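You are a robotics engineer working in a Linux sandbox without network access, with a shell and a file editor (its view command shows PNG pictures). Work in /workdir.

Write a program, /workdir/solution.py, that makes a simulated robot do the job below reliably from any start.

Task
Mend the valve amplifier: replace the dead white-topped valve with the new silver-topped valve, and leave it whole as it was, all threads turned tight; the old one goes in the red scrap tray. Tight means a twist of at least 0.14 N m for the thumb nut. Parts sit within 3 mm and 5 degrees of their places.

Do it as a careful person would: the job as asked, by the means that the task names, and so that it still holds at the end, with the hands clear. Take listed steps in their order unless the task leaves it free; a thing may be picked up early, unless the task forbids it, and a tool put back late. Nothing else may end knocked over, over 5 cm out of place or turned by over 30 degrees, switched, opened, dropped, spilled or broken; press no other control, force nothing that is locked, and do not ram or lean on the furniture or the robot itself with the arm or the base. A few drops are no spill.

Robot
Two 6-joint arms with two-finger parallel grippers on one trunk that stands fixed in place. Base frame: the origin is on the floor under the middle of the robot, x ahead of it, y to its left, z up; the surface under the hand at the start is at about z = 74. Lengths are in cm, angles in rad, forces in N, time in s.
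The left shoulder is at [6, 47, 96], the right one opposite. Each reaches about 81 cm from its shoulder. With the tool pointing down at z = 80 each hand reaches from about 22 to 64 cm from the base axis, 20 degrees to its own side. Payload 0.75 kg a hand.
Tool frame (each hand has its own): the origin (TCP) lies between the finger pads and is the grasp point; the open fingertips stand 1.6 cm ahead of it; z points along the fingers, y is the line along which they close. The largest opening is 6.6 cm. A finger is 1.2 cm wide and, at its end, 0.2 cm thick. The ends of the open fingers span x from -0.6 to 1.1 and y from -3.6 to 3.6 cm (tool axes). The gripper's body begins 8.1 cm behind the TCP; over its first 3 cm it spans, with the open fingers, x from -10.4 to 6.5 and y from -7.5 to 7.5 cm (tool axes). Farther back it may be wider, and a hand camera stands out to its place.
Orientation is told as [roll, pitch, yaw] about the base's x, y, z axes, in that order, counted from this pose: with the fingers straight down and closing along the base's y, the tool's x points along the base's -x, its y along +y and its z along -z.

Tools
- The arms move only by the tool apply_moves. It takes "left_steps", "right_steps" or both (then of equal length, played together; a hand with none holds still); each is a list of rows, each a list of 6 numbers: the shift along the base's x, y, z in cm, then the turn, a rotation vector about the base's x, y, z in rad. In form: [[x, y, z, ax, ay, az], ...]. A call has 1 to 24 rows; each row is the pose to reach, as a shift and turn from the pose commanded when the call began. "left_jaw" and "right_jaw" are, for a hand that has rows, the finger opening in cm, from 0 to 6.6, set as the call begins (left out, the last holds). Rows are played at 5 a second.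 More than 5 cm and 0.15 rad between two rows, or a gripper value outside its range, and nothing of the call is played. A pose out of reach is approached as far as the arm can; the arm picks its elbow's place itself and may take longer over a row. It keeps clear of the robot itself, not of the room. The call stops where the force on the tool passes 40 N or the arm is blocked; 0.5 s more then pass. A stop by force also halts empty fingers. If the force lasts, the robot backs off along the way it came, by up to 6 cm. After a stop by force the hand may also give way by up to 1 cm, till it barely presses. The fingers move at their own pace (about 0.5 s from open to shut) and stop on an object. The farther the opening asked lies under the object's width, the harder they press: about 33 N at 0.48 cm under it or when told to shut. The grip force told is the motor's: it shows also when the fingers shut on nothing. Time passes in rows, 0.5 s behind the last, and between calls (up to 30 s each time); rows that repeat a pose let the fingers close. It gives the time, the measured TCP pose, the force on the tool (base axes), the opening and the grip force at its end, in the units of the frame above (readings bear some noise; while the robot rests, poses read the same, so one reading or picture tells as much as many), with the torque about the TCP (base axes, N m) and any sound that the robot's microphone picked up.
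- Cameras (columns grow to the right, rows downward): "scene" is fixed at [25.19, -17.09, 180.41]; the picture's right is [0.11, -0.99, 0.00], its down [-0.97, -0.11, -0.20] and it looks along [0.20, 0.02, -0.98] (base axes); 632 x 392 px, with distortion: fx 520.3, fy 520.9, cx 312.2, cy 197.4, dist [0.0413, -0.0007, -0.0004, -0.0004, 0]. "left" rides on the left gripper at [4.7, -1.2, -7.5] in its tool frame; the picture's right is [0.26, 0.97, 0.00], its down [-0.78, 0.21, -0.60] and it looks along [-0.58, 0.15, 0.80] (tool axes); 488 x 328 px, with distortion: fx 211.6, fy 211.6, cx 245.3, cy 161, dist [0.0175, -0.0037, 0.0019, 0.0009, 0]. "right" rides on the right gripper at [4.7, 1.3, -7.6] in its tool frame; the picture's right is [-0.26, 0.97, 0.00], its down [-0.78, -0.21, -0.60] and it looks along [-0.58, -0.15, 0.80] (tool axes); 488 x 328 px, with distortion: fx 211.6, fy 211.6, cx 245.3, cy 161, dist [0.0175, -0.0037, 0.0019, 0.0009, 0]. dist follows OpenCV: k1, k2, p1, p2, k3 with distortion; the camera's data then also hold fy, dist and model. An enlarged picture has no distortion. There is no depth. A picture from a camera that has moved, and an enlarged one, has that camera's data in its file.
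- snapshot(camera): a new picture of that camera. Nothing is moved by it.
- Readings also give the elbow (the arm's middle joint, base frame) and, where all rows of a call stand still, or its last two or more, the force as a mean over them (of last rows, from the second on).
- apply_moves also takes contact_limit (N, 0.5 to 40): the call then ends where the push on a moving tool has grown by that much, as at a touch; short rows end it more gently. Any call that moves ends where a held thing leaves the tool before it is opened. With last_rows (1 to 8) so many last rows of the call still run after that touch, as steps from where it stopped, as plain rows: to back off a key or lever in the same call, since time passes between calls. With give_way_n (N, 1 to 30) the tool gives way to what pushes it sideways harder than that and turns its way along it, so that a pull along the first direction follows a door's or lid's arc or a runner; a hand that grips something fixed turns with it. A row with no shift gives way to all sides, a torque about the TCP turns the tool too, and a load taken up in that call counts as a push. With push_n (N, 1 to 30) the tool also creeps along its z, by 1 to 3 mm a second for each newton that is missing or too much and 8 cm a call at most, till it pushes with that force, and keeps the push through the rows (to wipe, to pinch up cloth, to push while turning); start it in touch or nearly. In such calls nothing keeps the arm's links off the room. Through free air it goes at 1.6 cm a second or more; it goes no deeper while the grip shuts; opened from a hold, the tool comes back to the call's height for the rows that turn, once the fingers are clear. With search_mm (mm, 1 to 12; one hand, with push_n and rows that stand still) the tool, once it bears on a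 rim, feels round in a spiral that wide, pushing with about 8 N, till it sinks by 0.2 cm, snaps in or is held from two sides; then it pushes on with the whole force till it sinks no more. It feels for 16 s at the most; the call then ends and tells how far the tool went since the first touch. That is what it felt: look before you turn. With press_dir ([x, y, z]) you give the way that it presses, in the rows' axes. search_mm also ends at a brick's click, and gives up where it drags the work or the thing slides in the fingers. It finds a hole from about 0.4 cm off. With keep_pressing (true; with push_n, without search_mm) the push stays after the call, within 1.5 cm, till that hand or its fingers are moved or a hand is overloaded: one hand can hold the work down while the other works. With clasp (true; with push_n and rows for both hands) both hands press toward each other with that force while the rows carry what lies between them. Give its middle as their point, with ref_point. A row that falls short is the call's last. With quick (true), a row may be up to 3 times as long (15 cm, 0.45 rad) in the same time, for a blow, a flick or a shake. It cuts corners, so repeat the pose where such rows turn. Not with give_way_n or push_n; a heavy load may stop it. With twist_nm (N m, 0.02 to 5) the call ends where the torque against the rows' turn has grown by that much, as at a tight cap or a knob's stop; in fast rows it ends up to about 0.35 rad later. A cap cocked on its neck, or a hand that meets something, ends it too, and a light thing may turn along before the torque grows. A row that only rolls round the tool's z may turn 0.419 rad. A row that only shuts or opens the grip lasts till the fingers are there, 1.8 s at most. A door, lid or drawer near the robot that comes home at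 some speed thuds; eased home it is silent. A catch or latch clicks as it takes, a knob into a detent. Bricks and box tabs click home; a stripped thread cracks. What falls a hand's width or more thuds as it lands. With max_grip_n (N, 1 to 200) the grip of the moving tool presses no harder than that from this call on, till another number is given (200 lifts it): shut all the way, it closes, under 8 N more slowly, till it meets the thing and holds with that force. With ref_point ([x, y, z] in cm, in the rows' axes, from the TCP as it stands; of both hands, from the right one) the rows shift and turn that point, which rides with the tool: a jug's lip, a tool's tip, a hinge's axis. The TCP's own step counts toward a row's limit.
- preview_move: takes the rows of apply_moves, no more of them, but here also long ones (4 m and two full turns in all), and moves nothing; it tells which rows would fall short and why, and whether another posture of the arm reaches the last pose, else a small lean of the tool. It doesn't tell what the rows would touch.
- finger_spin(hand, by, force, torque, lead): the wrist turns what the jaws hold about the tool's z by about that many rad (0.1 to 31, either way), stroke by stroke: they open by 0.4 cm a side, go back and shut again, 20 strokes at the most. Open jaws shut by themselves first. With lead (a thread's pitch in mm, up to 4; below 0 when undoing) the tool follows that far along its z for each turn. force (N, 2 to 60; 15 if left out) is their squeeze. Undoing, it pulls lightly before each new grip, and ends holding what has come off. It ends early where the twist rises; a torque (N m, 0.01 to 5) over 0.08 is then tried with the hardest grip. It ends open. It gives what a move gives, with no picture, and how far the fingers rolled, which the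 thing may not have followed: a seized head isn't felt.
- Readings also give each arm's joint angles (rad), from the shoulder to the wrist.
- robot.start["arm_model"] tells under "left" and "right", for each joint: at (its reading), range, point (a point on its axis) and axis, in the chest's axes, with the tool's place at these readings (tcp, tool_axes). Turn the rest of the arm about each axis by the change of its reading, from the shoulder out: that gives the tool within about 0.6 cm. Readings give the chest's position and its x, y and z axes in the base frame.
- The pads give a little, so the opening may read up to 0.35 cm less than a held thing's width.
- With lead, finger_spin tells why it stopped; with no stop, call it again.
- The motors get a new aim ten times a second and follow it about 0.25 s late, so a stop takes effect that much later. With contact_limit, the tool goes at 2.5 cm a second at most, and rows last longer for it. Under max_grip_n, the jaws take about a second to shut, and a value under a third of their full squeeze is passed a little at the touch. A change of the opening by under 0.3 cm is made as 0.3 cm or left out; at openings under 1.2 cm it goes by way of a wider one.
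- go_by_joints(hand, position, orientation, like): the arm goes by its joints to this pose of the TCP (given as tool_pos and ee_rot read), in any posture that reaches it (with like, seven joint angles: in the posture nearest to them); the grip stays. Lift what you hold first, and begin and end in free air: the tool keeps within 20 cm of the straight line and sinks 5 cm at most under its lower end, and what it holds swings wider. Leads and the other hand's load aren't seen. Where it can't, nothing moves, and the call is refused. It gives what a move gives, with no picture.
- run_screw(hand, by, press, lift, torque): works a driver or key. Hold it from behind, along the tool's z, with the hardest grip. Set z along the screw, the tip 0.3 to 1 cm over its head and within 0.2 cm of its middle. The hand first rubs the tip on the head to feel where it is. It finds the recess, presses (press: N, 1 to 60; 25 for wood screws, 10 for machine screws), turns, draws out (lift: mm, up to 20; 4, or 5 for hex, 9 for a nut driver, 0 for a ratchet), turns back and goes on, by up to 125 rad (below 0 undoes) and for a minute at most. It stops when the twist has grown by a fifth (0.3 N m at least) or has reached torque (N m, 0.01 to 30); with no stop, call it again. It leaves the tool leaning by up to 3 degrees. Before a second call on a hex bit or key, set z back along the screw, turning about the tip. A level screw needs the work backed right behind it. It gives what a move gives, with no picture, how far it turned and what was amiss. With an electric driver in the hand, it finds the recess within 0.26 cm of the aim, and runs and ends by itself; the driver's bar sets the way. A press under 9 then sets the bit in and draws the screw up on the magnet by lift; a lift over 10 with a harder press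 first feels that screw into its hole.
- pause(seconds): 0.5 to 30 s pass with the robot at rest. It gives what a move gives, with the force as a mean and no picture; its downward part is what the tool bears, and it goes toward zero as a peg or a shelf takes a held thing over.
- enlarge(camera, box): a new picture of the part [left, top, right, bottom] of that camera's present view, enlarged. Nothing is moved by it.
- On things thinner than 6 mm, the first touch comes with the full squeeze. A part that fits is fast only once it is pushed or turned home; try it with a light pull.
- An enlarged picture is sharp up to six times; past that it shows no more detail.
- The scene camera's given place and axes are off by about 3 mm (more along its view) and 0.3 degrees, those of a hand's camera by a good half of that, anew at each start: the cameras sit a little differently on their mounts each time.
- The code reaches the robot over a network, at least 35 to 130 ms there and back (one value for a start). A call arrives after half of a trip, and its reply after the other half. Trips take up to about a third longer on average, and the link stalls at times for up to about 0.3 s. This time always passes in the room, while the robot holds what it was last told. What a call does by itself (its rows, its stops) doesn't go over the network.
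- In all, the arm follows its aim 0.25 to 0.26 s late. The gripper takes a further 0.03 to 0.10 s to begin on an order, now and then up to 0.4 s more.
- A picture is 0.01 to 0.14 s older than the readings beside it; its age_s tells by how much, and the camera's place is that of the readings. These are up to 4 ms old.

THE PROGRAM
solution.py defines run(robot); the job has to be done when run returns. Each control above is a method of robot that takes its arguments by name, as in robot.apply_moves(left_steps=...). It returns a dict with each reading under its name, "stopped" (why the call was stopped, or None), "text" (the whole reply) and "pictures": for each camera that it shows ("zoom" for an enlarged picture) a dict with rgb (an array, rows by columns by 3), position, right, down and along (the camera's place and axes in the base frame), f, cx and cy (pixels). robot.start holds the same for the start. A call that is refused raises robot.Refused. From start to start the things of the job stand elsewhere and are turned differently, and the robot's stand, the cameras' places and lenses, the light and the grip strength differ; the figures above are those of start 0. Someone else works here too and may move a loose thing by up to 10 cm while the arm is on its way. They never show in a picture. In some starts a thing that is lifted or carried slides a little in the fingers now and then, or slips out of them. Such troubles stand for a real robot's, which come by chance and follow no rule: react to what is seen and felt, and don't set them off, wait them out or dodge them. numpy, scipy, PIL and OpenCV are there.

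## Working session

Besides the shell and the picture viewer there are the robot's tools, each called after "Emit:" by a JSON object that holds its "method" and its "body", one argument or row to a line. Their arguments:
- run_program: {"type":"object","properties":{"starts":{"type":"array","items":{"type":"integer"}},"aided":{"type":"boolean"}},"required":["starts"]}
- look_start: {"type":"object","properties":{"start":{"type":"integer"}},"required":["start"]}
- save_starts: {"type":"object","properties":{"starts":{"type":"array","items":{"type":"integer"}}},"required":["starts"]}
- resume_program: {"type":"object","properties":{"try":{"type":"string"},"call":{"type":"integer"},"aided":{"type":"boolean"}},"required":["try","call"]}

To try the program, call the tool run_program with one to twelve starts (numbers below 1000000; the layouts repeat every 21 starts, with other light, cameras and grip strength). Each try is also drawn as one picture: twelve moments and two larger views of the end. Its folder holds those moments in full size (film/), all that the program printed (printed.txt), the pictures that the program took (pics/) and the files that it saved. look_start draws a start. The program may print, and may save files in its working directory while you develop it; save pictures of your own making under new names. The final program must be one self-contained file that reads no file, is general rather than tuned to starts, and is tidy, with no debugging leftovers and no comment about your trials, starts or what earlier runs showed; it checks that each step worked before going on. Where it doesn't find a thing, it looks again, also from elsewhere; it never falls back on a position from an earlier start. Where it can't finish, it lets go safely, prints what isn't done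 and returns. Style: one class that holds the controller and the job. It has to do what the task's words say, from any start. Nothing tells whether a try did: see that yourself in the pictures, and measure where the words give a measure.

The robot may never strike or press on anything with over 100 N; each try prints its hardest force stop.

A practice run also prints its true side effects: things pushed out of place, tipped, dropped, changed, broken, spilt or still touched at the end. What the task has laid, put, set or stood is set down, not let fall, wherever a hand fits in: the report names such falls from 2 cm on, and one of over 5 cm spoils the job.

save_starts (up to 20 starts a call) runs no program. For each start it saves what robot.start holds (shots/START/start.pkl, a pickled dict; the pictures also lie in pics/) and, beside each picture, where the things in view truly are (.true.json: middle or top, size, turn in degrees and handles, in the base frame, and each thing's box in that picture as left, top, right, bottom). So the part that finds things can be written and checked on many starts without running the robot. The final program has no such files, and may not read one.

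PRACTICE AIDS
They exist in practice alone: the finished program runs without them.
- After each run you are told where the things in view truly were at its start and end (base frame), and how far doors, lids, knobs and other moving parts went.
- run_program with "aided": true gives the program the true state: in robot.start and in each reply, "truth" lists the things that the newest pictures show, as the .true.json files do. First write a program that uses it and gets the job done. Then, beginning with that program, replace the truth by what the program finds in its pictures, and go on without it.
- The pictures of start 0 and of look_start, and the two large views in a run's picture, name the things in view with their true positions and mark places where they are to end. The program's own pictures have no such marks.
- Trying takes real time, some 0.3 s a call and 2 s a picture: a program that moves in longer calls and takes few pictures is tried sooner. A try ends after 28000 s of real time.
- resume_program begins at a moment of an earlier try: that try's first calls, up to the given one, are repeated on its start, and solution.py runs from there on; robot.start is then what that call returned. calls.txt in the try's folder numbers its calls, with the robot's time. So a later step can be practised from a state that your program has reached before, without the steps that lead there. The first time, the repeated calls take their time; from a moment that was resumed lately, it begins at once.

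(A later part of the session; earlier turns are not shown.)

```bash
cd /workdir; cat src/f_sensing.py; cat src/d_vision.py
```

```text
    # -------------------------------------------------------------------------------------------- seeing

    def look(self, hand, focus=None, radius=None):
        """A view from a hand's camera: all of it, or enlarged to a ball round a point."""
        T, corners = self.where(hand) @ hand.mount, np.r_[0, 0, hand.size]
        if focus is not None:
            ahead = moved(inv(T), focus)
            half = np.clip(radius * hand.f / max(ahead[2], 1) / hand.size[1], 1 / 12, 1 / 2) * hand.size
            middle = np.clip(project(hand, ahead), half, hand.size - half)
            corners = np.r_[middle - half, middle + half]
        reply = self.robot.enlarge(camera=hand.name, box=[round(corner) for corner in corners])
        return make_view(reply['pictures']['zoom'], T, hand.cast)

    def screens(self, hand, held=True):
        """What of the robot, and of its load, may hide things from a hand's camera."""
        T = self.where(hand)
        screens = [(shape(finger_solids(self.width(hand))), T), (shape(self.other_hand(hand)), pose())]
        return screens + [(hand.held.sort.shape, T @ hand.grip)] if held and hand.held else screens

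    def calibrate(self, hand):
        """Find where the camera sits on the hand, from the fingers in its picture."""
        T = self.where(hand)
        view = self.look(hand, moved(T, EZ), 3.5)
        cov = np.diag([.17, .17, .17, .002, .002, .002]) ** 2
        found = match(finger_edges(self.width(hand)), T, cov, view, about=hand.mount[:3, 3])
        if found.score > .5:
            hand.mount = inv(found.T) @ view.T
        return found

    def locate(self, hand, views, slack=1.):
        """Learn where a hand is from how the amplifier and the block show in its views."""
        believed, origin = self.where(hand), np.zeros(3)

        def apparent(state):
            return offset(believed @ inv(self.where(hand, state=state)), pose(), origin)

        self.cov[42:, 42:] += np.diag([.01, .01, 0, .0007]) ** 2
        H = np.array([apparent(self.state + 1e-4 * change) / 1e-4 for change in np.eye(46)]).T
        S = H @ self.cov @ H.T + np.diag([.03, .03, .03, .001, .001, .001]) ** 2
        pieces, screens = list(CHASSIS), self.screens(hand)
        for thing in self.things.values():
            if thing.T is not None and (thing.fitted or thing.sort is BLOCK):
                pieces += placed(thing.sort.shape.pieces, thing.T)
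            elif thing.T is not None:
                screens.append((thing.sort.shape, thing.T))
        body = shape(pieces)
        found = match(body, pose(), S * slack ** 2, views[0], screens)
        if len(views) > 1:
            found = fit(body, pose(), 4 * S * slack ** 2, views, screens, start=found.T)
        found.good = found.score > .4 + 4 / max(found.support, 1)
        if found.good:
            gain = self.cov @ H.T @ np.linalg.inv(S)
            after = np.linalg.inv(np.linalg.inv(found.cov) + np.linalg.inv(S) * (1 - .25 / slack ** 2))
            self.cov = self.cov - gain @ (S - after) @ gain.T
            for _ in range(3):
                remaining = self.where(hand) @ inv(believed) @ found.T
                self.state = self.state + gain @ offset(remaining, pose(), origin)
        for view in views:
            view.T = self.where(hand) @ hand.mount
        return found

    def inspect(self, hand, views):
        """Measure how the held part sits in the fingers: about as it was taken, unless it has clearly slid."""
        sort, T, fingers = hand.held.sort, self.where(hand), self.screens(hand, held=False)
        pad, fits = moved(inv(hand.taken), PAD), []
        for shifts, pitch in ([.12, .025, .08], .015), ([.5, .025, .9], .12):
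            cov = doubt(hand.taken, shifts, [.005, pitch, .005])
            found = match(sort.shape, T @ hand.taken, cov, views[-1], fingers, pad, tries=600)
            fits.append(fit(sort.shape, T @ hand.taken, 4 * cov, views, fingers, pad, (3, 3), found.T))
        slid = fits[1].score > fits[0].score + .07
        found = fits[int(slid)]
        found.good = found.score > .35
        if found.good:
            hand.grip = inv(T) @ found.T
            hand.taken = hand.grip if slid else hand.taken
        return found

    def sight(self, hand, focus=None, radius=3., slack=1.):
        """Look, all round and closely at a point, and learn where the hand and what it holds are."""
        views = [self.look(hand)] + ([] if focus is None else [self.look(hand, focus, radius)])
        self.locate(hand, views, slack)
        if hand.held:
            self.inspect(hand, views)
        return views

    def spot(self, hand, thing, view, spread=.35, height=None):
        """Measure a thing that should be near its known place. One that rests on something keeps its height."""
        sort, screens = thing.sort, self.screens(hand) + [(self.scene(without=thing), pose())]
        height = thing.unrest if height is None else height
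        swing = .001 if is_round(sort, thing.T) else spread / min(6, 2 * sort.span)
        cov = doubt(thing.T, [spread, spread, height], [height / 10, height / 10, swing])
        found = match(sort.shape, thing.T, cov, view, screens, sort.middle, tries=600)
        good = found.score > .85 * sort.clear
        if good and sort.span > 3 and not (thing.fitted or is_round(sort, thing.T)):
            found = match_along(sort, found, cov, view, screens)
        found.good = good
        if good and not thing.fitted:
            step = np.r_[moved(found.T, sort.middle) - moved(thing.T, sort.middle), gap(found.T, thing.T)[3:]]
            axes = np.kron(np.eye(2), thing.T[:3, :3].T)
            thing.T = nudged(thing.T, axes @ (step * [1, 1, 0, 0, 0, 1]), sort.middle) if height < .1 else found.T
        return found

    def seek(self, hand, thing, view, centre, radius):
        """Look closely at the patches of a thing's colour that a view shows within a square, and within reach.

        A thing that has been lost may lie on top of another, or lean on it.
        """
        sort, screens = thing.sort, self.screens(hand) + [(self.scene(without=thing), pose())]
        floor = self.scene(without=thing, small=False) if radius < 20 else shape([])
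        spots, best = patches(sort, view, screens, centre, radius, floor), sort.clear
        ahead = moved(self.bench(), spots)[:, 0]
        for patch in spots[(ahead > NEAR_X - 6) & (ahead < FAR_X + 3)][:4]:
            close = self.look(hand, patch, 1.7 * sort.span + 1)
            found = recognise(sort, close, screens, patch)
            if found.support > 30:
                score, T, unrest = found.score, settled(found.T, sort, found.rest, patch[2] - sort.level), .04
                if thing.last is not None and sort.span > 3:
                    cov = doubt(T, [.8, .8, 1.2], [.15, .15, .1])
                    free = match(sort.shape, T, cov, close, screens, sort.middle, tries=4000)
                    if free.score > score + .08:
                        score, T, unrest = free.score, free.T, .4
                score -= blemish(sort, T, found.rest, close, screens)
                if score > best:
                    best, thing.T, thing.unrest = score, T, unrest
            if best > sort.clear + .15:
                break
        return thing.T is not None

    def seek_seated(self, hand, thing):
        """See whether a thing that was lost over a seat has dropped back onto it."""
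        sort, block = thing.sort, self.things['block']
        seats = [thing.seat] + [block.T @ pose(BLOCK_Z * EZ)] * (sort is VALVE) if block.T is not None else [thing.seat]
        for seat in seats:
            if seat is not None and thing.last is not None and norm(thing.last[:2] - seat[:2, 3]) < 4:
                thing.T = shifted(seat, .4 * sort.entry * EZ)
                view = self.look(hand, moved(seat, sort.middle), sort.span + 2)
                found = self.spot(hand, thing, view, .15, .5)
                if sort is CAGE:
                    found.score -= blemish(sort, found.T, pose(), view, self.screens(hand)) / 2
                if found.score > sort.clear and found.support > 25 and norm((found.T - seat)[:2, 3]) < 1:
                    thing.T, thing.fitted = shifted(seat, (found.T - seat)[2, 3] * EZ), seat is thing.seat
                    return True
                thing.T = None
        return False

    def seek_perched(self, hand, thing, view):
        """See whether the cage, lost over the amplifier, has stayed standing on what it should cover."""
        if thing.sort is CAGE and thing.last is not None and norm(thing.last[:2]) < 8:
            T, screens = pose(thing.last * [.5, .5, 0] + 12.5 * EZ), self.screens(hand)
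            found = match(CAGE.shape, T, doubt(T, [1.5, 1.5, 1], [.1, .2, .1]), view, screens, CAGE.middle, tries=4000)
            if found.score - blemish(CAGE, found.T, pose(), view, screens) > CAGE.clear + .1 and found.support > 60:
                thing.T, thing.unrest = found.T, .4
        return thing.T is not None

    def lookouts(self, hand):
        """Poses from which a hand's camera sees the table in front of the robot."""
        return [self.in_front(x, -y * hand.side, 108, 0, lean)
                for x, y, lean in ((33, 14, .12), (33, 14, -.15), (35, 36, -.15), (35, 36, .15))]

    def find_amplifier(self, hand):
        for k in range(len(self.lookouts(hand))):
            self.travel(hand, self.lookouts(hand)[k], jaw=6.6)
            view, screens = self.look(hand), self.screens(hand)
            bench = self.bench()
            for patch in patches(AMPLIFIER, view, screens, view.T[:2, 3] + [20, 0], 36)[:3]:
                found, kept = recognise(AMPLIFIER, view, screens, patch, slack=7), (self.state.copy(), self.cov.copy())
                if found.score > .4 and found.support > 50:
                    T = bench @ found.T
                    self.state[42:] = T[0, 3], T[1, 3], 0, np.arctan2(T[1, 0], T[0, 0])
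                    self.cov[42:, 42:] = np.diag([3, 3, .5, .1]) ** 2
                    if self.locate(hand, [self.look(hand)]).score > .62:
                        return
                    self.state, self.cov = kept
        raise Trouble('the amplifier was not found')

    def recall(self, thing):
        """Look for a thing if it is missing, first with the hand on the side where it was."""
        if thing.T is None and not self.holder(thing):
            leftward = thing.sort is TRAY if thing.last is None else moved(self.bench(), thing.last)[1] > 5
            if not any(self.find(self.use(hand), thing) for hand in self.hands[::-1 if leftward else 1]):
                raise Trouble(f'the {thing.name} was not found')

    def find(self, hand, thing):
        """Look for a thing: round where it was last, then from one lookout after another."""
        middle = moved(inv(self.bench()), [42, -20 * hand.side, 74])
        places = [(lookout, middle, 30) for lookout in self.lookouts(hand)]
        if thing.last is not None:
            x, y, _ = moved(self.bench(), thing.last)
            above = [self.in_front(np.clip(x, 30, 50), y, 105 if thing.sort is CAGE else 98, yaw) for yaw in (0, 2, -2)]
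            places = [(T, thing.last, 16) for T in above if within_range(self.solve(hand, T))] + places
        for lookout, centre, radius in [(None, *places[0][1:])] + places:
            with suppress(Trouble):
                if lookout is not None:
                    self.travel(hand, lookout, jaw=6.6)
                view = self.sight(hand)[0]
                if (self.seek_seated(hand, thing) or self.seek_perched(hand, thing, view)
                        or self.seek(hand, thing, view, centre, radius)):
                    return True
        return False

# ------------------------------------------------------------------------------------------------ vision
# A view is an undistorted picture with its focal length f, its centre c, its colour cast and the camera's
# pose T. Screens are pairs of a shape and its pose that may hide what is looked for.

def camera_pose(picture):
    axes = np.c_[picture['right'], picture['down'], picture['along']]
    return pose(picture['position'], Rotation.from_matrix(axes).as_matrix())


def make_view(picture, T, cast):
    return Record(image=cv2.GaussianBlur(picture['rgb'].astype(np.float32), (0, 0), .7), f=picture['f'],
                  c=np.array([picture['cx'], picture['cy']]), T=T, cast=cast, maps={})


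def project(view, points):
    return points[..., :2] / np.maximum(points[..., 2:], .5) * view.f + view.c


def in_sight(view, points, screens, margin=3):
    """Which points lie within the picture and behind no screen."""
    ahead = moved(inv(view.T), points)
    pixels = project(view, ahead)
    inside = (pixels > margin) & (pixels < np.array(view.image.shape[1::-1]) - 1 - margin)
    seen = (ahead[:, 2] > 1) & inside.all(1)
    for body, T in screens:
        seen[seen] = ~hidden(body, moved(inv(T), points[seen]), moved(inv(T), view.T[:3, 3]), .02)
    return seen


def outline(body, T, view, screens=(), margin=3):
    """The edge samples of a shape that a view should show, with their pixels, normals and weights."""
    M = inv(view.T) @ T
    eye, E = inv(M)[:3, 3], body.edges
    point, tangent, first, second, radius = E[:, :3], E[:, 3:6], E[:, 6:9], E[:, 9:12], E[:, 12:13]
    sight, middle = unit(point - eye), unit(first + second)
    a, b, along = (first * sight).sum(1), (second * sight).sum(1), (tangent * sight).sum(1)
    side = ~first.any(1)
    rim, fold = side | (a * b < 0), (a < -.08) & (b < -.08) & (E[:, 13] > 0)
    out = unit(np.cross(tangent, sight))
    out *= np.where(side | ((out * middle).sum(1) > 0), 1, -1)[:, None]
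    sine = np.clip(radius / norm(np.cross(point - eye, tangent), axis=1, keepdims=True), -.9, .9)
    out = out * np.sqrt(1 - sine ** 2) - sine * unit(sight - tangent * along[:, None])
    point = point + radius * np.where(rim[:, None], out, middle)
    keep = np.flatnonzero((rim | fold) & (np.abs(along) < .97))
    keep = keep[in_sight(view, moved(T, point[keep]), screens, margin)]
    keep = keep[~hidden(body, point[keep], eye, -.03, E[keep, 15])]
    ahead = moved(M, point[keep])
    pixels = project(view, ahead)
    run = (project(view, ahead + .01 * tangent[keep] @ M[:3, :3].T) - pixels) / .01
    return Record(points=point[keep], pixels=pixels, normals=unit(run) @ [[0, 1], [-1, 0]],
                  weights=np.minimum(1, (norm(run, axis=1) * E[keep, 14] / 3) ** 2))


def crossings(view, edge, reach):
    """Where the three clearest edges cross each sample's normal, and how clear they are."""
    steps = np.arange(-reach - 2, reach + 3.)
    across = edge.normals[:, None, None] * steps[:, None]
    along = (edge.normals @ [[0, 1], [-1, 0]])[:, None, None] * np.array([-2, 0, 2])[:, None, None]
    pixels = (edge.pixels[:, None, None] + across + along).astype(np.float32).reshape(len(across), -1, 2)
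    profile = cv2.remap(view.image, pixels, None, cv2.INTER_LINEAR, borderMode=cv2.BORDER_REPLICATE)
    profile = profile.reshape(len(across), 3, -1, 3).mean(1)
    slope = norm(profile[:, 2:] - profile[:, :-2], axis=2)
    a, b, c = slope[:, :-2], slope[:, 1:-1], slope[:, 2:]
    power = np.where((b >= a) & (b > c), b / (10 + .06 * norm(profile[:, 2:-2], axis=2)), 0)
    place = steps[2:-2] + np.clip(.5 * (a - c) / np.minimum(a - 2 * b + c, -1e-6), -.5, .5)
    best = np.argsort(-power, axis=1)[:, :3]
    power = np.take_along_axis(power, best, 1)
    return np.take_along_axis(place, best, 1), np.where(power > .35, power ** 2 / (1 + power ** 2), 0)


def fit(body, guess, cov, views, screens=(), about=np.zeros(3), reaches=(6, 3), start=None):
    """Pull a shape onto the edges of some views. The score is the share of its outline that is found."""
    T, prior = guess if start is None else start, np.linalg.inv(cov)
    for reach in reaches:
        rows = []
        for view in views:
            edge, M = outline(body, T, view, screens), inv(view.T) @ T
            if len(edge.points):
                ahead = moved(M, edge.points)
                pull = np.c_[edge.normals, -(edge.normals * ahead[:, :2]).sum(1) / ahead[:, 2]]
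                pull = pull * (view.f / ahead[:, 2:]) @ M[:3, :3]
                rows.append((np.c_[pull, np.cross(edge.points - about, pull)], edge.weights[:, None],
                             *crossings(view, edge, reach)))
        if not rows:
            return Record(T=T, cov=cov, score=0, support=0, surprise=0)
        J, weights, place, power = map(np.vstack, zip(*rows))
        strayed, step = offset(T, guess, about), np.zeros(6)
        for blur in np.geomspace(reach * .6, max(.6, reach * .15), 8):
            match = power * np.exp(-.5 * ((place - (J @ step)[:, None]) / blur) ** 2)
            match *= weights / (match.sum(1, keepdims=True) + .08) / (4 * max(blur, 1) ** 2)
            information = J.T @ (J * match.sum(1, keepdims=True)) + prior
            step = np.linalg.solve(information, J.T @ (match * place).sum(1) - prior @ strayed)
        T = nudged(T, step, about)
    found = (weights * power * np.exp(-.5 * ((place - (J @ step)[:, None]) / 1.2) ** 2)).max(1).sum()
    strayed = offset(T, guess, about)
    return Record(T=T, cov=np.linalg.inv(information), score=found / (weights.sum() + 2), support=weights.sum(),
                  surprise=np.sqrt(strayed @ prior @ strayed))


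def edge_maps(view, blur):
    """For twelve directions, how much nearer each pixel is to such an edge than its surroundings are."""
    if blur not in view.maps:
        image = cv2.GaussianBlur(view.image, (0, 0), .8)
        gx, gy = cv2.Sobel(image, cv2.CV_32F, 1, 0) / 4, cv2.Sobel(image, cv2.CV_32F, 0, 1) / 4
        xx, xy, yy = (gx * gx).sum(2), (gx * gy).sum(2), (gy * gy).sum(2)
        power = (xx + yy) / (8 + .05 * norm(image, axis=2)) ** 2
        angle, maps = .5 * np.arctan2(2 * xy, xx - yy), []
        for k in range(12):
            near = (power / (1 + power) * np.cos(angle - k * np.pi / 12) ** 24).astype(np.float32)
            near = cv2.GaussianBlur(cv2.dilate(near, np.ones((blur | 1, blur | 1), np.uint8)), (0, 0), blur * .6)
            maps.append(np.pad(near - .7 * cv2.GaussianBlur(near, (0, 0), blur * 2.5), 1))
        view.maps[blur] = np.array(maps)
    return view.maps[blur]


def rate(view, edge, T, steps, about, blur):
    """How well an outline, nudged by each of many steps, lies on the view's edges."""
    pick = np.linspace(0, len(edge.points) - 1, min(200, len(edge.points))).astype(int)
    M, (height, width) = inv(view.T) @ T, view.image.shape[:2]
    turns = (M[:3, :3] @ Rotation.from_rotvec(steps[:, 3:]).as_matrix()).transpose(0, 2, 1)
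    pixels = project(view, (edge.points[pick] - about) @ turns + moved(M, about + steps[:, :3])[:, None]) + 1.5
    angle = np.arctan2(edge.normals[pick, 1], edge.normals[pick, 0]) + (steps[:, 3:] @ M[2, :3])[:, None]
    values = edge_maps(view, blur)[np.round(angle * 12 / np.pi).astype(int) % 12,
                                   np.clip(pixels[..., 1], 0, height + 1).astype(int),
                                   np.clip(pixels[..., 0], 0, width + 1).astype(int)]
    return values @ edge.weights[pick] / (edge.weights[pick].sum() + 2)


def match(body, guess, cov, view, screens=(), about=np.zeros(3), tries=1200):
    """Like fit, but from the best of many poses drawn round the guess, so as not to stick on a wrong edge."""
    edge, starts = outline(body, guess, view, screens, margin=-30), [guess]
    if len(edge.points) >= 12:
        spread, random = np.linalg.cholesky(cov).T, np.random.default_rng(0)
        draws = random.normal(size=(tries, 6)) * 1.3
        for blur, stride in zip((7, 7, 4, 4, 2, 2), .35 * .7 ** np.arange(6)):
            merit = rate(view, edge, guess, draws @ spread, about, blur) - .004 * (draws ** 2).sum(1)
            best = draws[np.argsort(-merit)[:50]]
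            jitter = random.normal(size=(300, 6)) * random.uniform(.2, 1, (300, 1)) * stride
            draws = np.vstack([best, np.repeat(best, 6, axis=0) + jitter])
        starts += [nudged(guess, draw @ spread, about) for draw in best[[0, 10, 40]]]
    fits = [fit(body, guess, cov * 4, [view], screens, about, (5, 3), start) for start in starts]
    return max(fits, key=lambda found: found.score - .005 * found.surprise ** 2)


def chroma(rgb):
    """The logarithms of red and blue over green."""
    logs = np.log(rgb + 10.)
    return logs[..., ::2] - logs[..., 1:2]


def colour_cast(rgb):
    """The chroma of a picture that shows mostly the grey table and the black fingers."""
    pixels = rgb.reshape(-1, 3)
    return np.median(chroma(pixels[pixels.sum(1) > pixels.sum(1).mean()]), axis=0)


def colours(view, points):
    pixels = np.round(project(view, moved(inv(view.T), points))).astype(int)
    return view.image[pixels[:, 1], pixels[:, 0]]


def tint(view, points, colour):
    """How much of a colour, or of darkness, a view shows at some points: up to 1, below 0 if far too much."""
    rgb = colours(view, points)
    if colour is None:
        return np.clip(1.6 - 2 * rgb.sum(1) / np.percentile(view.image[::4, ::4].sum(2), 70), 0, 1)
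    colour = np.array(colour) / np.dot(colour, colour)
    along, across = ((chroma(rgb) - view.cast) @ np.c_[colour, colour @ [[0, 1], [-1, 0]]]).T
    hue = np.exp(-(across / (.35 * np.maximum(along, .6))) ** 2)
    return np.clip(along, 0, 1) * hue - 2 * np.clip(along - 2.3, 0, 1)


def blemish(sort, T, rest, view, screens):
    """What comes off a thing's score where its colour is lacking: on its upper face, or all over a dark one."""
    face = moved(T @ inv(rest), square(.5 * sort.size, .1 * sort.size) + sort.level * EZ)
    points = face if sort.colour else moved(T, .2 * sort.middle + .8 * sort.points[:, :3])
    share = tint(view, points[in_sight(view, points, screens)], sort.colour).sum() / len(points)
    return float(share <= .2) if sort.colour else max(-.1, .5 - share)


def doubt(T, shifts, turns):
    """A covariance for a part at T, in its own axes, from spreads along and about the outer axes."""
    axes = np.kron(np.eye(2), T[:3, :3])
    return axes.T @ np.diag(np.r_[shifts, turns] ** 2) @ axes


def is_round(sort, T):
    """Whether a thing in this pose looks the same from all sides."""
    return not sort.folds and abs(T[2, 2]) > .99


def settled(T, sort, rest, height):
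    """The nearest pose in which a thing rests in a given way on a level surface."""
    R = T[:3, :3] @ rest[:3, :3].T
    flat = pose(height * EZ) @ turned(np.arctan2(R[1, 0] - R[0, 1], R[0, 0] + R[1, 1])) @ rest
    return shifted(flat, (moved(T, sort.middle) - moved(flat, sort.middle)) * [1, 1, 0])


def match_along(sort, found, cov, view, screens):
    """The fit found for a long thing, or a clearly better one along its length, where its sides look the same."""
    length = EY if sort.folds else EZ
    wide = cov + np.diag(np.r_[4 * length, 0, 0, 0])
    fits = [match(sort.shape, found.T @ pose(far * length), wide, view, screens, sort.middle) for far in (-7, -3, 3, 7)]
    better = [other for other in fits if other.score > found.score + .08 and other.support > .6 * found.support]
    return max(better, key=lambda other: other.score, default=found)


def patches(sort, view, screens, centre, radius, floor=shape([])):
    """Where, within a square on the table or on a floor, a view shows a thing's colour; the clearest first."""
    step = max(.3, sort.size / 4)
    grid = on_top(floor, square(radius, step) + [centre[0], centre[1], 0]) + sort.level * EZ
    seen, heat = in_sight(view, grid, screens), np.zeros(len(grid), np.float32)
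    heat[seen] = tint(view, grid[seen], sort.colour)
    heat = cv2.GaussianBlur(heat.reshape(round(len(grid) ** .5), -1), (0, 0), .6 * sort.size / step)
    peaks = np.flatnonzero((heat == cv2.dilate(heat, np.ones((9, 9), np.uint8))) & (heat > .2))
    return grid[peaks[np.argsort(grid[peaks, 2] - 3 * heat.flat[peaks])]]


def recognise(sort, view, screens, patch, slack=1):
    """The best fit of a thing that rests at a patch; slack widens its height and tilt."""
    offsets, fits = square(max(1.2 * sort.size, .6 * sort.span), .15 * sort.size), []
    blur = int(np.clip(.2 * sort.size * view.f / norm(view.T[:3, 3] - patch), 2, 7))
    for rest in sort.rests:
        period, rated = .1 if is_round(sort, rest) else 2 * np.pi / max(1, sort.folds), []
        for yaw in np.arange(-period / 2, period / 2, np.pi / 18):
            T = pose(patch - sort.level * EZ) @ turned(yaw) @ rest
            edge = outline(sort.shape, T, view, screens)
            if len(edge.points) >= 12:
                merit = rate(view, edge, T, np.c_[offsets @ T[:3, :3], 0 * offsets], np.zeros(3), blur)
                rated.append((merit.max(), shifted(T, offsets[merit.argmax()])))
        starts = [T for _, T in sorted(rated, key=lambda item: -item[0])]
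        for T in starts[:3] + [T for T in starts if T[:3, 2] @ starts[0][:3, 2] < .5][:1]:
            swing = .001 if is_round(sort, T) else .08
            cov = doubt(T, [.2 * sort.size, .2 * sort.size, .2 * slack], [.006 * slack, .006 * slack, swing])
            fits.append(match(sort.shape, T, cov, view, screens, sort.middle, tries=600))
            fits[-1].rest = rest
    return max(fits, key=lambda found: (found.score - .25) * found.support ** .5, default=Record(score=0, support=0))
```

```bash
cd /workdir; cat src/g_handling.py
```

```text
    # ------------------------------------------------------------------------------------------ handling

    def trim(self, hand, goal, point=PAD, turning=False, above=0., within=.003):
        """Bring a point of the tool to its place at goal, or to where the shoulder alone will lower it there.

        The wrist makes small corrections; for a large one, or one in height, the arm comes down anew.
        """
        weights, bias, free = np.diag([1, 1, 1, 0, 0, 20 * turning]), 0, [1, 3, 4, 5]
        for tries_left in range(6, -1, -1):
            T, change = self.where(hand), np.zeros(6)
            J = np.kron(np.eye(2), self.bench()[:3, :3].T) @ jacobian(self.joints(hand), hand.side, point)
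            miss = np.r_[moved(goal, point) - moved(T, point), gap(goal, T)[3:]]
            change[free] = np.linalg.lstsq(weights @ J[:, free], weights @ miss, rcond=.002)[0]
            leaning = norm(gap(self.where(hand, self.solve(hand, goal)), shifted(T, J @ change))[3:5])
            change[1], low = 0, miss[2] + above
            coarse = abs(low) > .3 or np.abs(change[3:5]).max() > .03 or leaning > .04
            if not tries_left or not coarse and np.abs(change).max() < within:
                break
            if coarse and tries_left > 2:
                bias = np.clip(bias + .6 * low, -.6, .6)
                aim = shifted(goal, (above + bias) * EZ)
                aim = shifted(aim, (moved(goal, point) - moved(self.where(hand, self.solve(hand, goal)), point)))
                self.glide(hand, shifted(aim, 1.2 * EZ))
                self.glide(hand, aim, .5)
            else:
                self.inch(hand, np.clip(change, -.03, .03), rows=1)
        if norm(miss[:3] + above * EZ) > .7 + above / 2:
            raise Trouble(f'the {hand.name} hand does not get to its place')

    def lower(self, hand, depth, point):
        """Lower a point of the tool by the shoulder alone, by a depth or till the tool bears on something."""
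        steps = int(abs(depth) / .3) + 1
        for _ in range(steps):
            self.inch(hand, np.eye(6)[1] * -depth / steps / jacobian(self.joints(hand), hand.side, point)[2, 1], rows=1)
            if self.now[hand.name + '_contact_force'][2] > TOUCH:
                break

    def settle(self, hand, goal, point, turning=False, beyond=0.):
        """From just above, bring a point of the tool down to its place at goal, or try to bring it beyond."""
        self.trim(hand, goal, point, turning, HOVER)
        self.lower(hand, max(0, (moved(self.where(hand), point) - moved(goal, point))[2] + beyond), point)

    def press(self, hand, goal, force):
        """Aim at a pose and, with the shoulder and the elbow, as far below it as gives a force there."""
        q, pressing = self.solve(hand, goal), np.array([0, 1, 1, 0, 0, 0])
        torques = -force * jacobian(q, hand.side, PAD)[2] * pressing
        hand.way = np.where(pressing, np.sign(torques), hand.way)
        command = q + lag(q, hand.side, hand.way) + COMPLIANCE * torques
        self.play(hand, np.linspace(hand.command, command, 5)[1:])

    def headroom(self, thing, T):
        """How far above a grip the fingertips are well clear of the thing."""
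        top = (moved(thing.T, thing.sort.points[:, :3])[:, 2] + thing.sort.points[:, 3]).max()
        return top - moved(T, 1.68 * EZ)[2] + 1.8

    def approach(self, hand, thing, grip, spread=.4):
        """Put the open fingers round a thing, after a look at it from just above."""
        sort, expected, room = thing.sort, thing.T, self.headroom(thing, thing.T @ grip)
        self.travel(hand, shifted(thing.T @ grip, room * EZ), jaw=sort.opening)
        views = self.sight(hand, moved(thing.T, sort.middle), sort.span + 1.5)
        if not self.spot(hand, thing, views[1], .1 if thing.fitted else spread).good and not thing.fitted:
            self.lose(thing, thing.T)
        if norm(gap(thing.T @ grip, expected @ grip)[:3]) > 2.5:
            raise Trouble(f'the {thing.name} has been moved')
        self.glide(hand, shifted(thing.T @ grip, (room - 1) * EZ))
        self.glide(hand, shifted(thing.T @ grip, HOVER * EZ), .8)
        self.settle(hand, thing.T @ grip, moved(inv(grip), NUT.middle) if sort is NUT else PAD)

    def forget(self, thing, T):
        """Note that a thing has to be looked for near a pose."""
        thing.T, thing.last, thing.fitted = None, moved(T, thing.sort.middle), False

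    def lose(self, thing, T):
        self.forget(thing, T)
        raise Trouble(f'the {thing.name} is not where it was')

    def pinch(self, hand, thing):
        self.set_jaw(hand, 0)
        if abs(self.width(hand) - thing.sort.width) > .4:
            self.lose(thing, thing.T)

    def grasp(self, hand, thing, grip):
        """Shut the fingers on a thing; they centre it and square it to their faces."""
        self.pinch(hand, thing)
        astray = offset(inv(self.where(hand)) @ thing.T @ grip, pose(), PAD)
        hand.taken = hand.grip = nudged(pose(), astray * [1, 0, 1, 0, 1, 0], PAD) @ inv(grip)
        hand.held, thing.T, thing.unrest = thing, None, .04

    def grips(self, sort):
        """Ways to take an upright part from above, each with a cost; a long part anywhere along it."""
        leans = (0,) if sort is NUT else (0, .15, -.15, .3, -.3)
        if not sort.folds:
            return [(abs(lean), grip_pose(sort.hold, yaw, lean) @ TIPS) for lean in leans for yaw in headings(8)]
        return [(abs(lean) + .5 * abs(along) + 2 * higher,
                 pose(along * EY) @ grip_pose(sort.hold - .35 + higher, side * np.pi / 2, lean) @ TIPS)
                for along, lean, higher, side in product((0, 2.5, -2.5, 5, -5), leans, (0, .35), (1, -1))]

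    def holds(self, sort, slant):
        """Ways to take a thing whose axis slants by some angle, each with a cost."""
        if sort.folds:
            return self.grips(sort)
        back = pose(-max(.3, 1.4 - sort.width / 2) * EZ)
        return [(abs(lean) + 3 * abs(roll * np.sin(slant)),
                 grip_pose(sort.waist, flip + roll, np.cos(flip) * (lean - slant)) @ back)
                for lean, roll, flip in product((0, .25, -.25, .5, -.5, .7, -.7),
                                                (0, .25, -.25, .45, -.45, 1, -1, 1.57), (0, np.pi))]

    def take(self, thing, plan):
        """Have a thing in a hand as planned, lifted clear."""
        if plan.cost == np.inf:
            raise Trouble(f'there is no good grip for the {thing.name}')
        hand = self.use(plan.hand)
        if not hand.held:
            self.approach(hand, thing, plan.grip)
            self.grasp(hand, thing, plan.grip)
            self.rise(hand, thing.sort.entry + .5, .4)
            self.rise(hand, (thing.sort.guided - thing.sort.entry) * thing.fitted + 1.5)
            thing.fitted = False
        return hand, plan.goal

    def fetch(self, thing, grips, goals, hands=None, easy=np.inf):
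        """Take a thing in one of some grips that suits one of some goals; if that is not easy, move it first."""
        hands = hands or self.hands
        for limit in easy, np.inf, np.inf, np.inf, None:
            self.recall(thing)
            plan = self.plan(thing, grips, goals, hands)
            if thing.fitted or limit is None or plan.cost < limit:
                return self.take(thing, plan)
            self.rearrange(thing, grips[0][1], goals, hands)

    def rearrange(self, thing, grip, goals, hands):
        """Move a thing that lies badly to where a grip is easy, and turn it as near to its usual pose as can be."""
        sort, scene = thing.sort, self.scene(without=thing)
        if sort is CAGE and not self.holder(thing) and tilt(thing.T) > .5:
            return self.set_upright(thing)

        def effort(hand, T):
            return min(6, self.effort(hand, shifted(T @ grip, .4 * EZ), sort.opening, scene, askew=sort.askew))

        user, holder = min(hands, key=lambda hand: min(effort(hand, T) for _, T in goals)), self.holder(thing)
        turns = [(10 * (slant - sort.slants[0]), rest) for slant, rest in zip(sort.slants, sort.rests)]
        turns += [(1.5, resting(sort, slant)) for slant in (.25, -.25) if sort is NUT or sort is CAP]
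        places = [(cost + far + 2 * effort(user, T), T @ inv(sort.rests[0]))
                  for far, spot in ((0, (-10, -27)), (2, (-14, -7))) for cost, T in self.parking(thing, spot)]
        holds = [(0, inv(holder.grip))] if holder else self.holds(sort, tilt(thing.T))
        places = [(cost + more, T @ rest) for cost, T in places for more, rest in turns]
        plan = self.plan(thing, holds, places, self.hands)
        if plan.cost == np.inf and not holder:
            return self.shove(thing)
        self.set_down(*self.take(thing, plan))
        self.forget(thing, thing.T)

    def pushes(self, thing, scene):
        """The free ways along which a thing can be pushed, each with a cost: best to more room, along its length."""
        points, own = moved(thing.T, thing.sort.points[:, :3]), np.arctan2(thing.T[1, 1], thing.T[0, 1])
        for yaw, far in product(np.r_[headings(8), headings(4) + own], (4, 9, 15)):
            way = rot(yaw * EZ) @ EX
            rooms = [distance(scene, points + way * part).min() for part in np.linspace(0, far, far)]
            now, then = (moved(self.bench(), points + way * part)[:, 0] for part in (0, far))
            if min(rooms) > min(0, rooms[0]) - .1 and min(NEAR_X, now.min() - .5) < then.min() and then.max() < FAR_X:
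                yield .2 * (far + then.mean()) - 3 * min(rooms[-1], 4) - np.ptp(points @ way), yaw, far

    def shove(self, thing):
        """With the fingertips, push a thing away that lies too near something for any grip."""
        sort, scene, best = thing.sort, self.scene(without=thing), Record(cost=np.inf)
        points, middle = moved(thing.T, sort.points[:, :3]), moved(thing.T, sort.middle)
        middle[2] = min(middle[2], points[:, 2].min() + .6)
        stances = [(2 * norm([roll, pitch]) + 5 * abs(aside) + abs(np.sin(turn)),
                    pose(aside * EY, rot([roll, pitch, 0])) @ grip_pose(1.08, turn) @ pose(-.35 * EX))
                   for roll, pitch, turn, aside in product(np.linspace(-.5, .5, 9), np.linspace(-.5, .5, 5),
                                                           headings(4), (0, .4, -.4))]
        stances = [(cost, shifted(T, lacking(T, 1.2) * EZ)) for cost, T in stances]
        for (cost, yaw, far), (more, stance), hand in product(sorted(self.pushes(thing, scene)), stances, self.hands):
            cost += more + 3 * (hand is self.left)
            if cost < best.cost - .1:
                T, way = pose(middle) @ turned(yaw) @ stance, rot(yaw * EZ) @ EX
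                fingers = moved(T, hand_points(1.2)[:, :3])
                touch = (points @ way).min() - (fingers[fingers[:, 2] < points[:, 2].max() + .5] @ way).max()
                path = [shifted(T, way * (touch + part)) for part in np.linspace(-.8, far, 2 + far // 3)]
                for T in path:
                    cost += self.effort(hand, T, 1.2, scene) / len(path) if cost < best.cost else 0
                if cost < best.cost:
                    best = Record(cost=cost, hand=hand, start=path[0], end=path[-1], place=shifted(thing.T, far * way))
        if best.cost == np.inf:
            raise Trouble(f'the {thing.name} cannot be reached')
        hand = self.use(best.hand)
        self.travel(hand, shifted(best.start, 5 * EZ), jaw=1.2)
        self.sight(hand)
        self.forget(thing, best.place)
        self.glide(hand, shifted(best.start, 1.5 * EZ))
        self.glide(hand, shifted(best.start, HOVER * EZ), .4)
        self.settle(hand, best.start, PAD)
        self.glide(hand, best.end, .6)
        self.rise(hand, 5)

    def confirm(self, hand, thing, spread):
        """See that a thing is at its place, and give the close view."""
        view = self.sight(hand, moved(thing.T, thing.sort.middle), thing.sort.span + 1.5)[1]
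        if not self.spot(hand, thing, view, spread).good:
            self.lose(thing, thing.T)
        return view

    def find_top(self, cage):
        """Tell which side of a lying cage is its top: that is plain, while its bars show through the open bottom."""
        scene, looks = self.scene(), []
        for flip, hand, yaw in product((pose(), OVER), self.hands, (0, .7, -.7, 1.4, -1.4)):
            face, out = moved(cage.T @ flip, 9.7 * EZ), (cage.T @ flip)[:3, 2]
            T = pose(face + 13 * out + 26 * EZ) @ grip_pose(0, np.arctan2(-out[1], -out[0]) + yaw)
            T = T @ pose(-hand.mount[:3, 3])
            looks.append((self.effort(hand, T, 6.6, scene) + abs(yaw) + 2 * (hand is self.left), hand, flip, T))
        for _, hand, flip, T in sorted(looks, key=lambda look: look[0])[:4]:
            self.travel(self.use(hand), T, jaw=6.6)
            view, upper = self.confirm(hand, cage, 1), 1.2 * np.sign((cage.T @ flip)[2, 0])
            face = moved(cage.T @ flip, np.linspace([upper, -7, 9.7], [upper, 7, 9.7], 71))
            seen = in_sight(view, face, self.screens(hand) + [(self.scene(without=cage), pose())])
            if seen.mean() > .5:
                light = colours(view, face[seen]).sum(1)
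                barred = np.median(np.abs(light[2:] - light[:-2])) > .15 * light.mean()
                cage.T = cage.T @ flip @ OVER if barred else cage.T @ flip
                return
        raise Trouble('the top of the cage cannot be seen')

    def set_upright(self, cage):
        """Clasp a lying cage by its ends, near its top, and lift: it swings upright between two of the pads.

        Each hand leans outward, so that one finger bears on the cage and the other passes over it.
        """
        self.find_top(cage)
        scene, fall = self.scene(without=cage), np.arctan2(-cage.T[2, 0], cage.T[2, 2])
        way, shares = np.sign(fall), np.linspace(0, 1, 13)

        def rolled(share, shift):
            T, end = (nudged(cage.T, -part * fall * np.eye(6)[4], 2.8 * way * EX) for part in (share, 1))
            return shifted(T, min(1, 2 * share) * shift - share * end[2, 3] * EZ)

        def touching(hand, R, T, apart=0):
            tip = np.array([.35, -3.3 * np.sign(R[2, 1]), 1.68])
            return pose(moved(T, [.5 * way, -hand.side * (9 + apart), 8.3]), R) @ pose(-tip)

        def effort(hand, R, shift):
            return sum(self.effort(hand, touching(hand, R, rolled(share, shift), 1.5), 6.6, scene) for share in (0, 1))

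        def room(shift):
            points = [moved(rolled(share, shift), CAGE.points[:, :3]) for share in shares]
            rooms = [distance(scene, spots).min() for spots in points]
            free = min(rooms) > min(0, rooms[0]) - .3 and moved(self.bench(), points[-1])[:, 0].min() > NEAR_X
            return min(rooms[-1], 4) if free else -np.inf

        heading = np.arctan2(-cage.T[0, 1], cage.T[1, 1])
        stances = [[rot((heading + yaw) * EZ) @ rot(hand.side * lean * EX) @ rot(turn * EZ) @ DOWN
                    for lean, turn, yaw in product((.75, .6, .9), (0, np.pi), (0, .4, -.4))] for hand in self.hands]
        best = Record(cost=np.inf)
        for cost, shift in sorted(((.15 * norm(shift) - room(shift), shift) for shift in square(12, 3)),
                                  key=lambda item: item[0]):
            if cost < best.cost - 1:
                options = [min(((effort(hand, R, shift) + .05 * k, R) for k, R in enumerate(some)),
                               key=lambda option: option[0]) for hand, some in zip(self.hands, stances)]
                cost += options[0][0] + options[1][0]
                if cost < best.cost:
                    best = Record(cost=cost, shift=shift, clasp=list(zip(self.hands, (R for _, R in options))))
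        if best.cost == np.inf:
            return self.shove(cage)
        for hand, R in best.clasp:
            self.travel(hand, shifted(touching(hand, R, cage.T, 1.5), 7 * EZ), jaw=6.6)
            self.confirm(hand, cage, .4)
        start, end = cage.T, rolled(1, best.shift)
        path = [shifted(rolled(share, best.shift), 2 * share * EZ) for share in shares] + [shifted(end, EZ), end]
        self.forget(cage, end)
        for hand, R in best.clasp:
            self.glide(hand, touching(hand, R, start, 1.5))
        for T, force in [*product([start], (0, 4, 8)), *product(path, [12]), *product([end], (6, 0))]:
            for hand, R in best.clasp:
                q, inward = self.solve(hand, touching(hand, R, T)), hand.side * (self.bench() @ T)[:3, 1]
                self.follow(hand, [q + COMPLIANCE * (force * inward @ jacobian(q, hand.side, PAD)[:3])])
        for hand, R in best.clasp:
            self.glide(hand, touching(hand, R, end, 1.5), .4)
            self.rise(hand, 5)

    def use(self, hand):
        """Get the other hand out of this one's way."""
        other = self.left if hand is self.right else self.right
        if -other.side * moved(self.bench(), self.where(other)[:3, 3])[1] < 36:
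            self.stand_by(other)
        return hand

    def release(self, hand, T):
        """Let go of the held thing, which now stands at T, and draw back to where the camera sees it."""
        thing = hand.held
        self.set_jaw(hand, thing.sort.opening)
        hand.held, thing.T = None, T
        self.rise(hand, self.headroom(thing, self.where(hand)))
        self.confirm(hand, thing, .1 if thing.fitted else .5)

    def set_down(self, hand, goal):
        """Lower the held thing onto what is under its goal, and let go."""
        sort = hand.held.sort
        self.travel(hand, shifted(goal @ inv(hand.grip), 2.5 * EZ))
        self.sight(hand)
        short = lacking(goal @ inv(hand.grip), sort.width)
        T = shifted(goal @ inv(hand.grip), short * EZ)
        self.glide(hand, shifted(T, 1.5 * EZ))
        self.glide(hand, shifted(T, HOVER * EZ), .4)
        self.lower(hand, max(0, gap(self.where(hand), T)[2] + .25), PAD)
        if lacking(shifted(T, -.1 * EZ), sort.width):
            self.lower(hand, -.25, PAD)
        astray = moved(self.where(hand) @ hand.grip, sort.middle) - moved(goal, sort.middle)
        if astray[2] > short + 1.5:
            raise Trouble(f'something is in the way of the {hand.held.name}')
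        self.release(hand, shifted(goal, astray * [1, 1, 0]))

    def height_over(self, hand, seat):
        """How high the held part is over its seat. The arm bends when it presses, so this is not kept."""
        kept, mouth = (self.state, self.cov.copy()), hand.held.sort.mouth
        self.sight(hand, slack=2.5)
        height = moved(self.where(hand) @ hand.grip, mouth)[2] - moved(seat, mouth)[2]
        self.state, self.cov = kept
        return height

    def engage(self, hand, seat, feel=False):
        """Start the held part onto the pins or into the hole of its seat, trying round about if it sticks.

        With feel it is twisted, each way in turn, till its pins drop in. Gives the seat, turned as the part then is.
        """
        sort = hand.held.sort
        focus, keyed = moved(seat, sort.mouth + sort.entry * EZ), sort.folds == 2

        def over(height):
            return shifted(seat, height * EZ) @ inv(hand.grip)

        self.travel(hand, over(sort.guided + 2.4))
        self.sight(hand, focus, sort.span + 2)
        self.glide(hand, over(sort.guided + 1.4))
        for k, aside in enumerate(np.vstack([np.zeros((3, 3)), .13 * circle(6)[[0, 3, 1, 4, 2, 5]], .25 * circle(6)])):
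            self.glide(hand, over(sort.entry + 1.4))
            self.glide(hand, over(sort.entry + HOVER), .4)
            self.sight(hand, focus, sort.span + 2)
            point = moved(hand.grip, sort.mouth)
            self.settle(hand, shifted(over(sort.entry), aside), point, keyed, beyond=1)
            if feel:
                self.twist_in(hand, point, np.sign(hand.command[5]) * (-1) ** (k + 1))
            if self.height_over(hand, seat) < sort.started:
                return seat @ turned(0 if keyed else gap(self.where(hand) @ hand.grip, seat)[5])
        raise Trouble(f'the {hand.held.name} does not go onto its seat')

    def twist(self, hand):
        """The torque that holds the tool back from turning about its z."""
        return -np.dot(self.now[hand.name + '_torque'], (self.bench() @ self.where(hand))[:3, 2])

    def twist_in(self, hand, point, way):
        """Turn a valve that bears on its pins till they catch in their holes."""
        for _ in range(16):
            self.roll(hand, .07 * way)
            if abs(self.twist(hand)) > .18:
                self.roll(hand, -.05 * way)
                return self.lower(hand, .4, point)

    def push_home(self, hand, seat, force):
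        """Press the engaged part down onto its seat, and see that it is there."""
        for share in (.3, .7, 1):
            self.press(hand, seat @ inv(hand.grip), share * force)
        height = self.height_over(hand, seat)
        self.press(hand, shifted(seat, height * EZ) @ inv(hand.grip), 0)
        if height > .45:
            raise Trouble(f'the {hand.held.name} does not go home')
```

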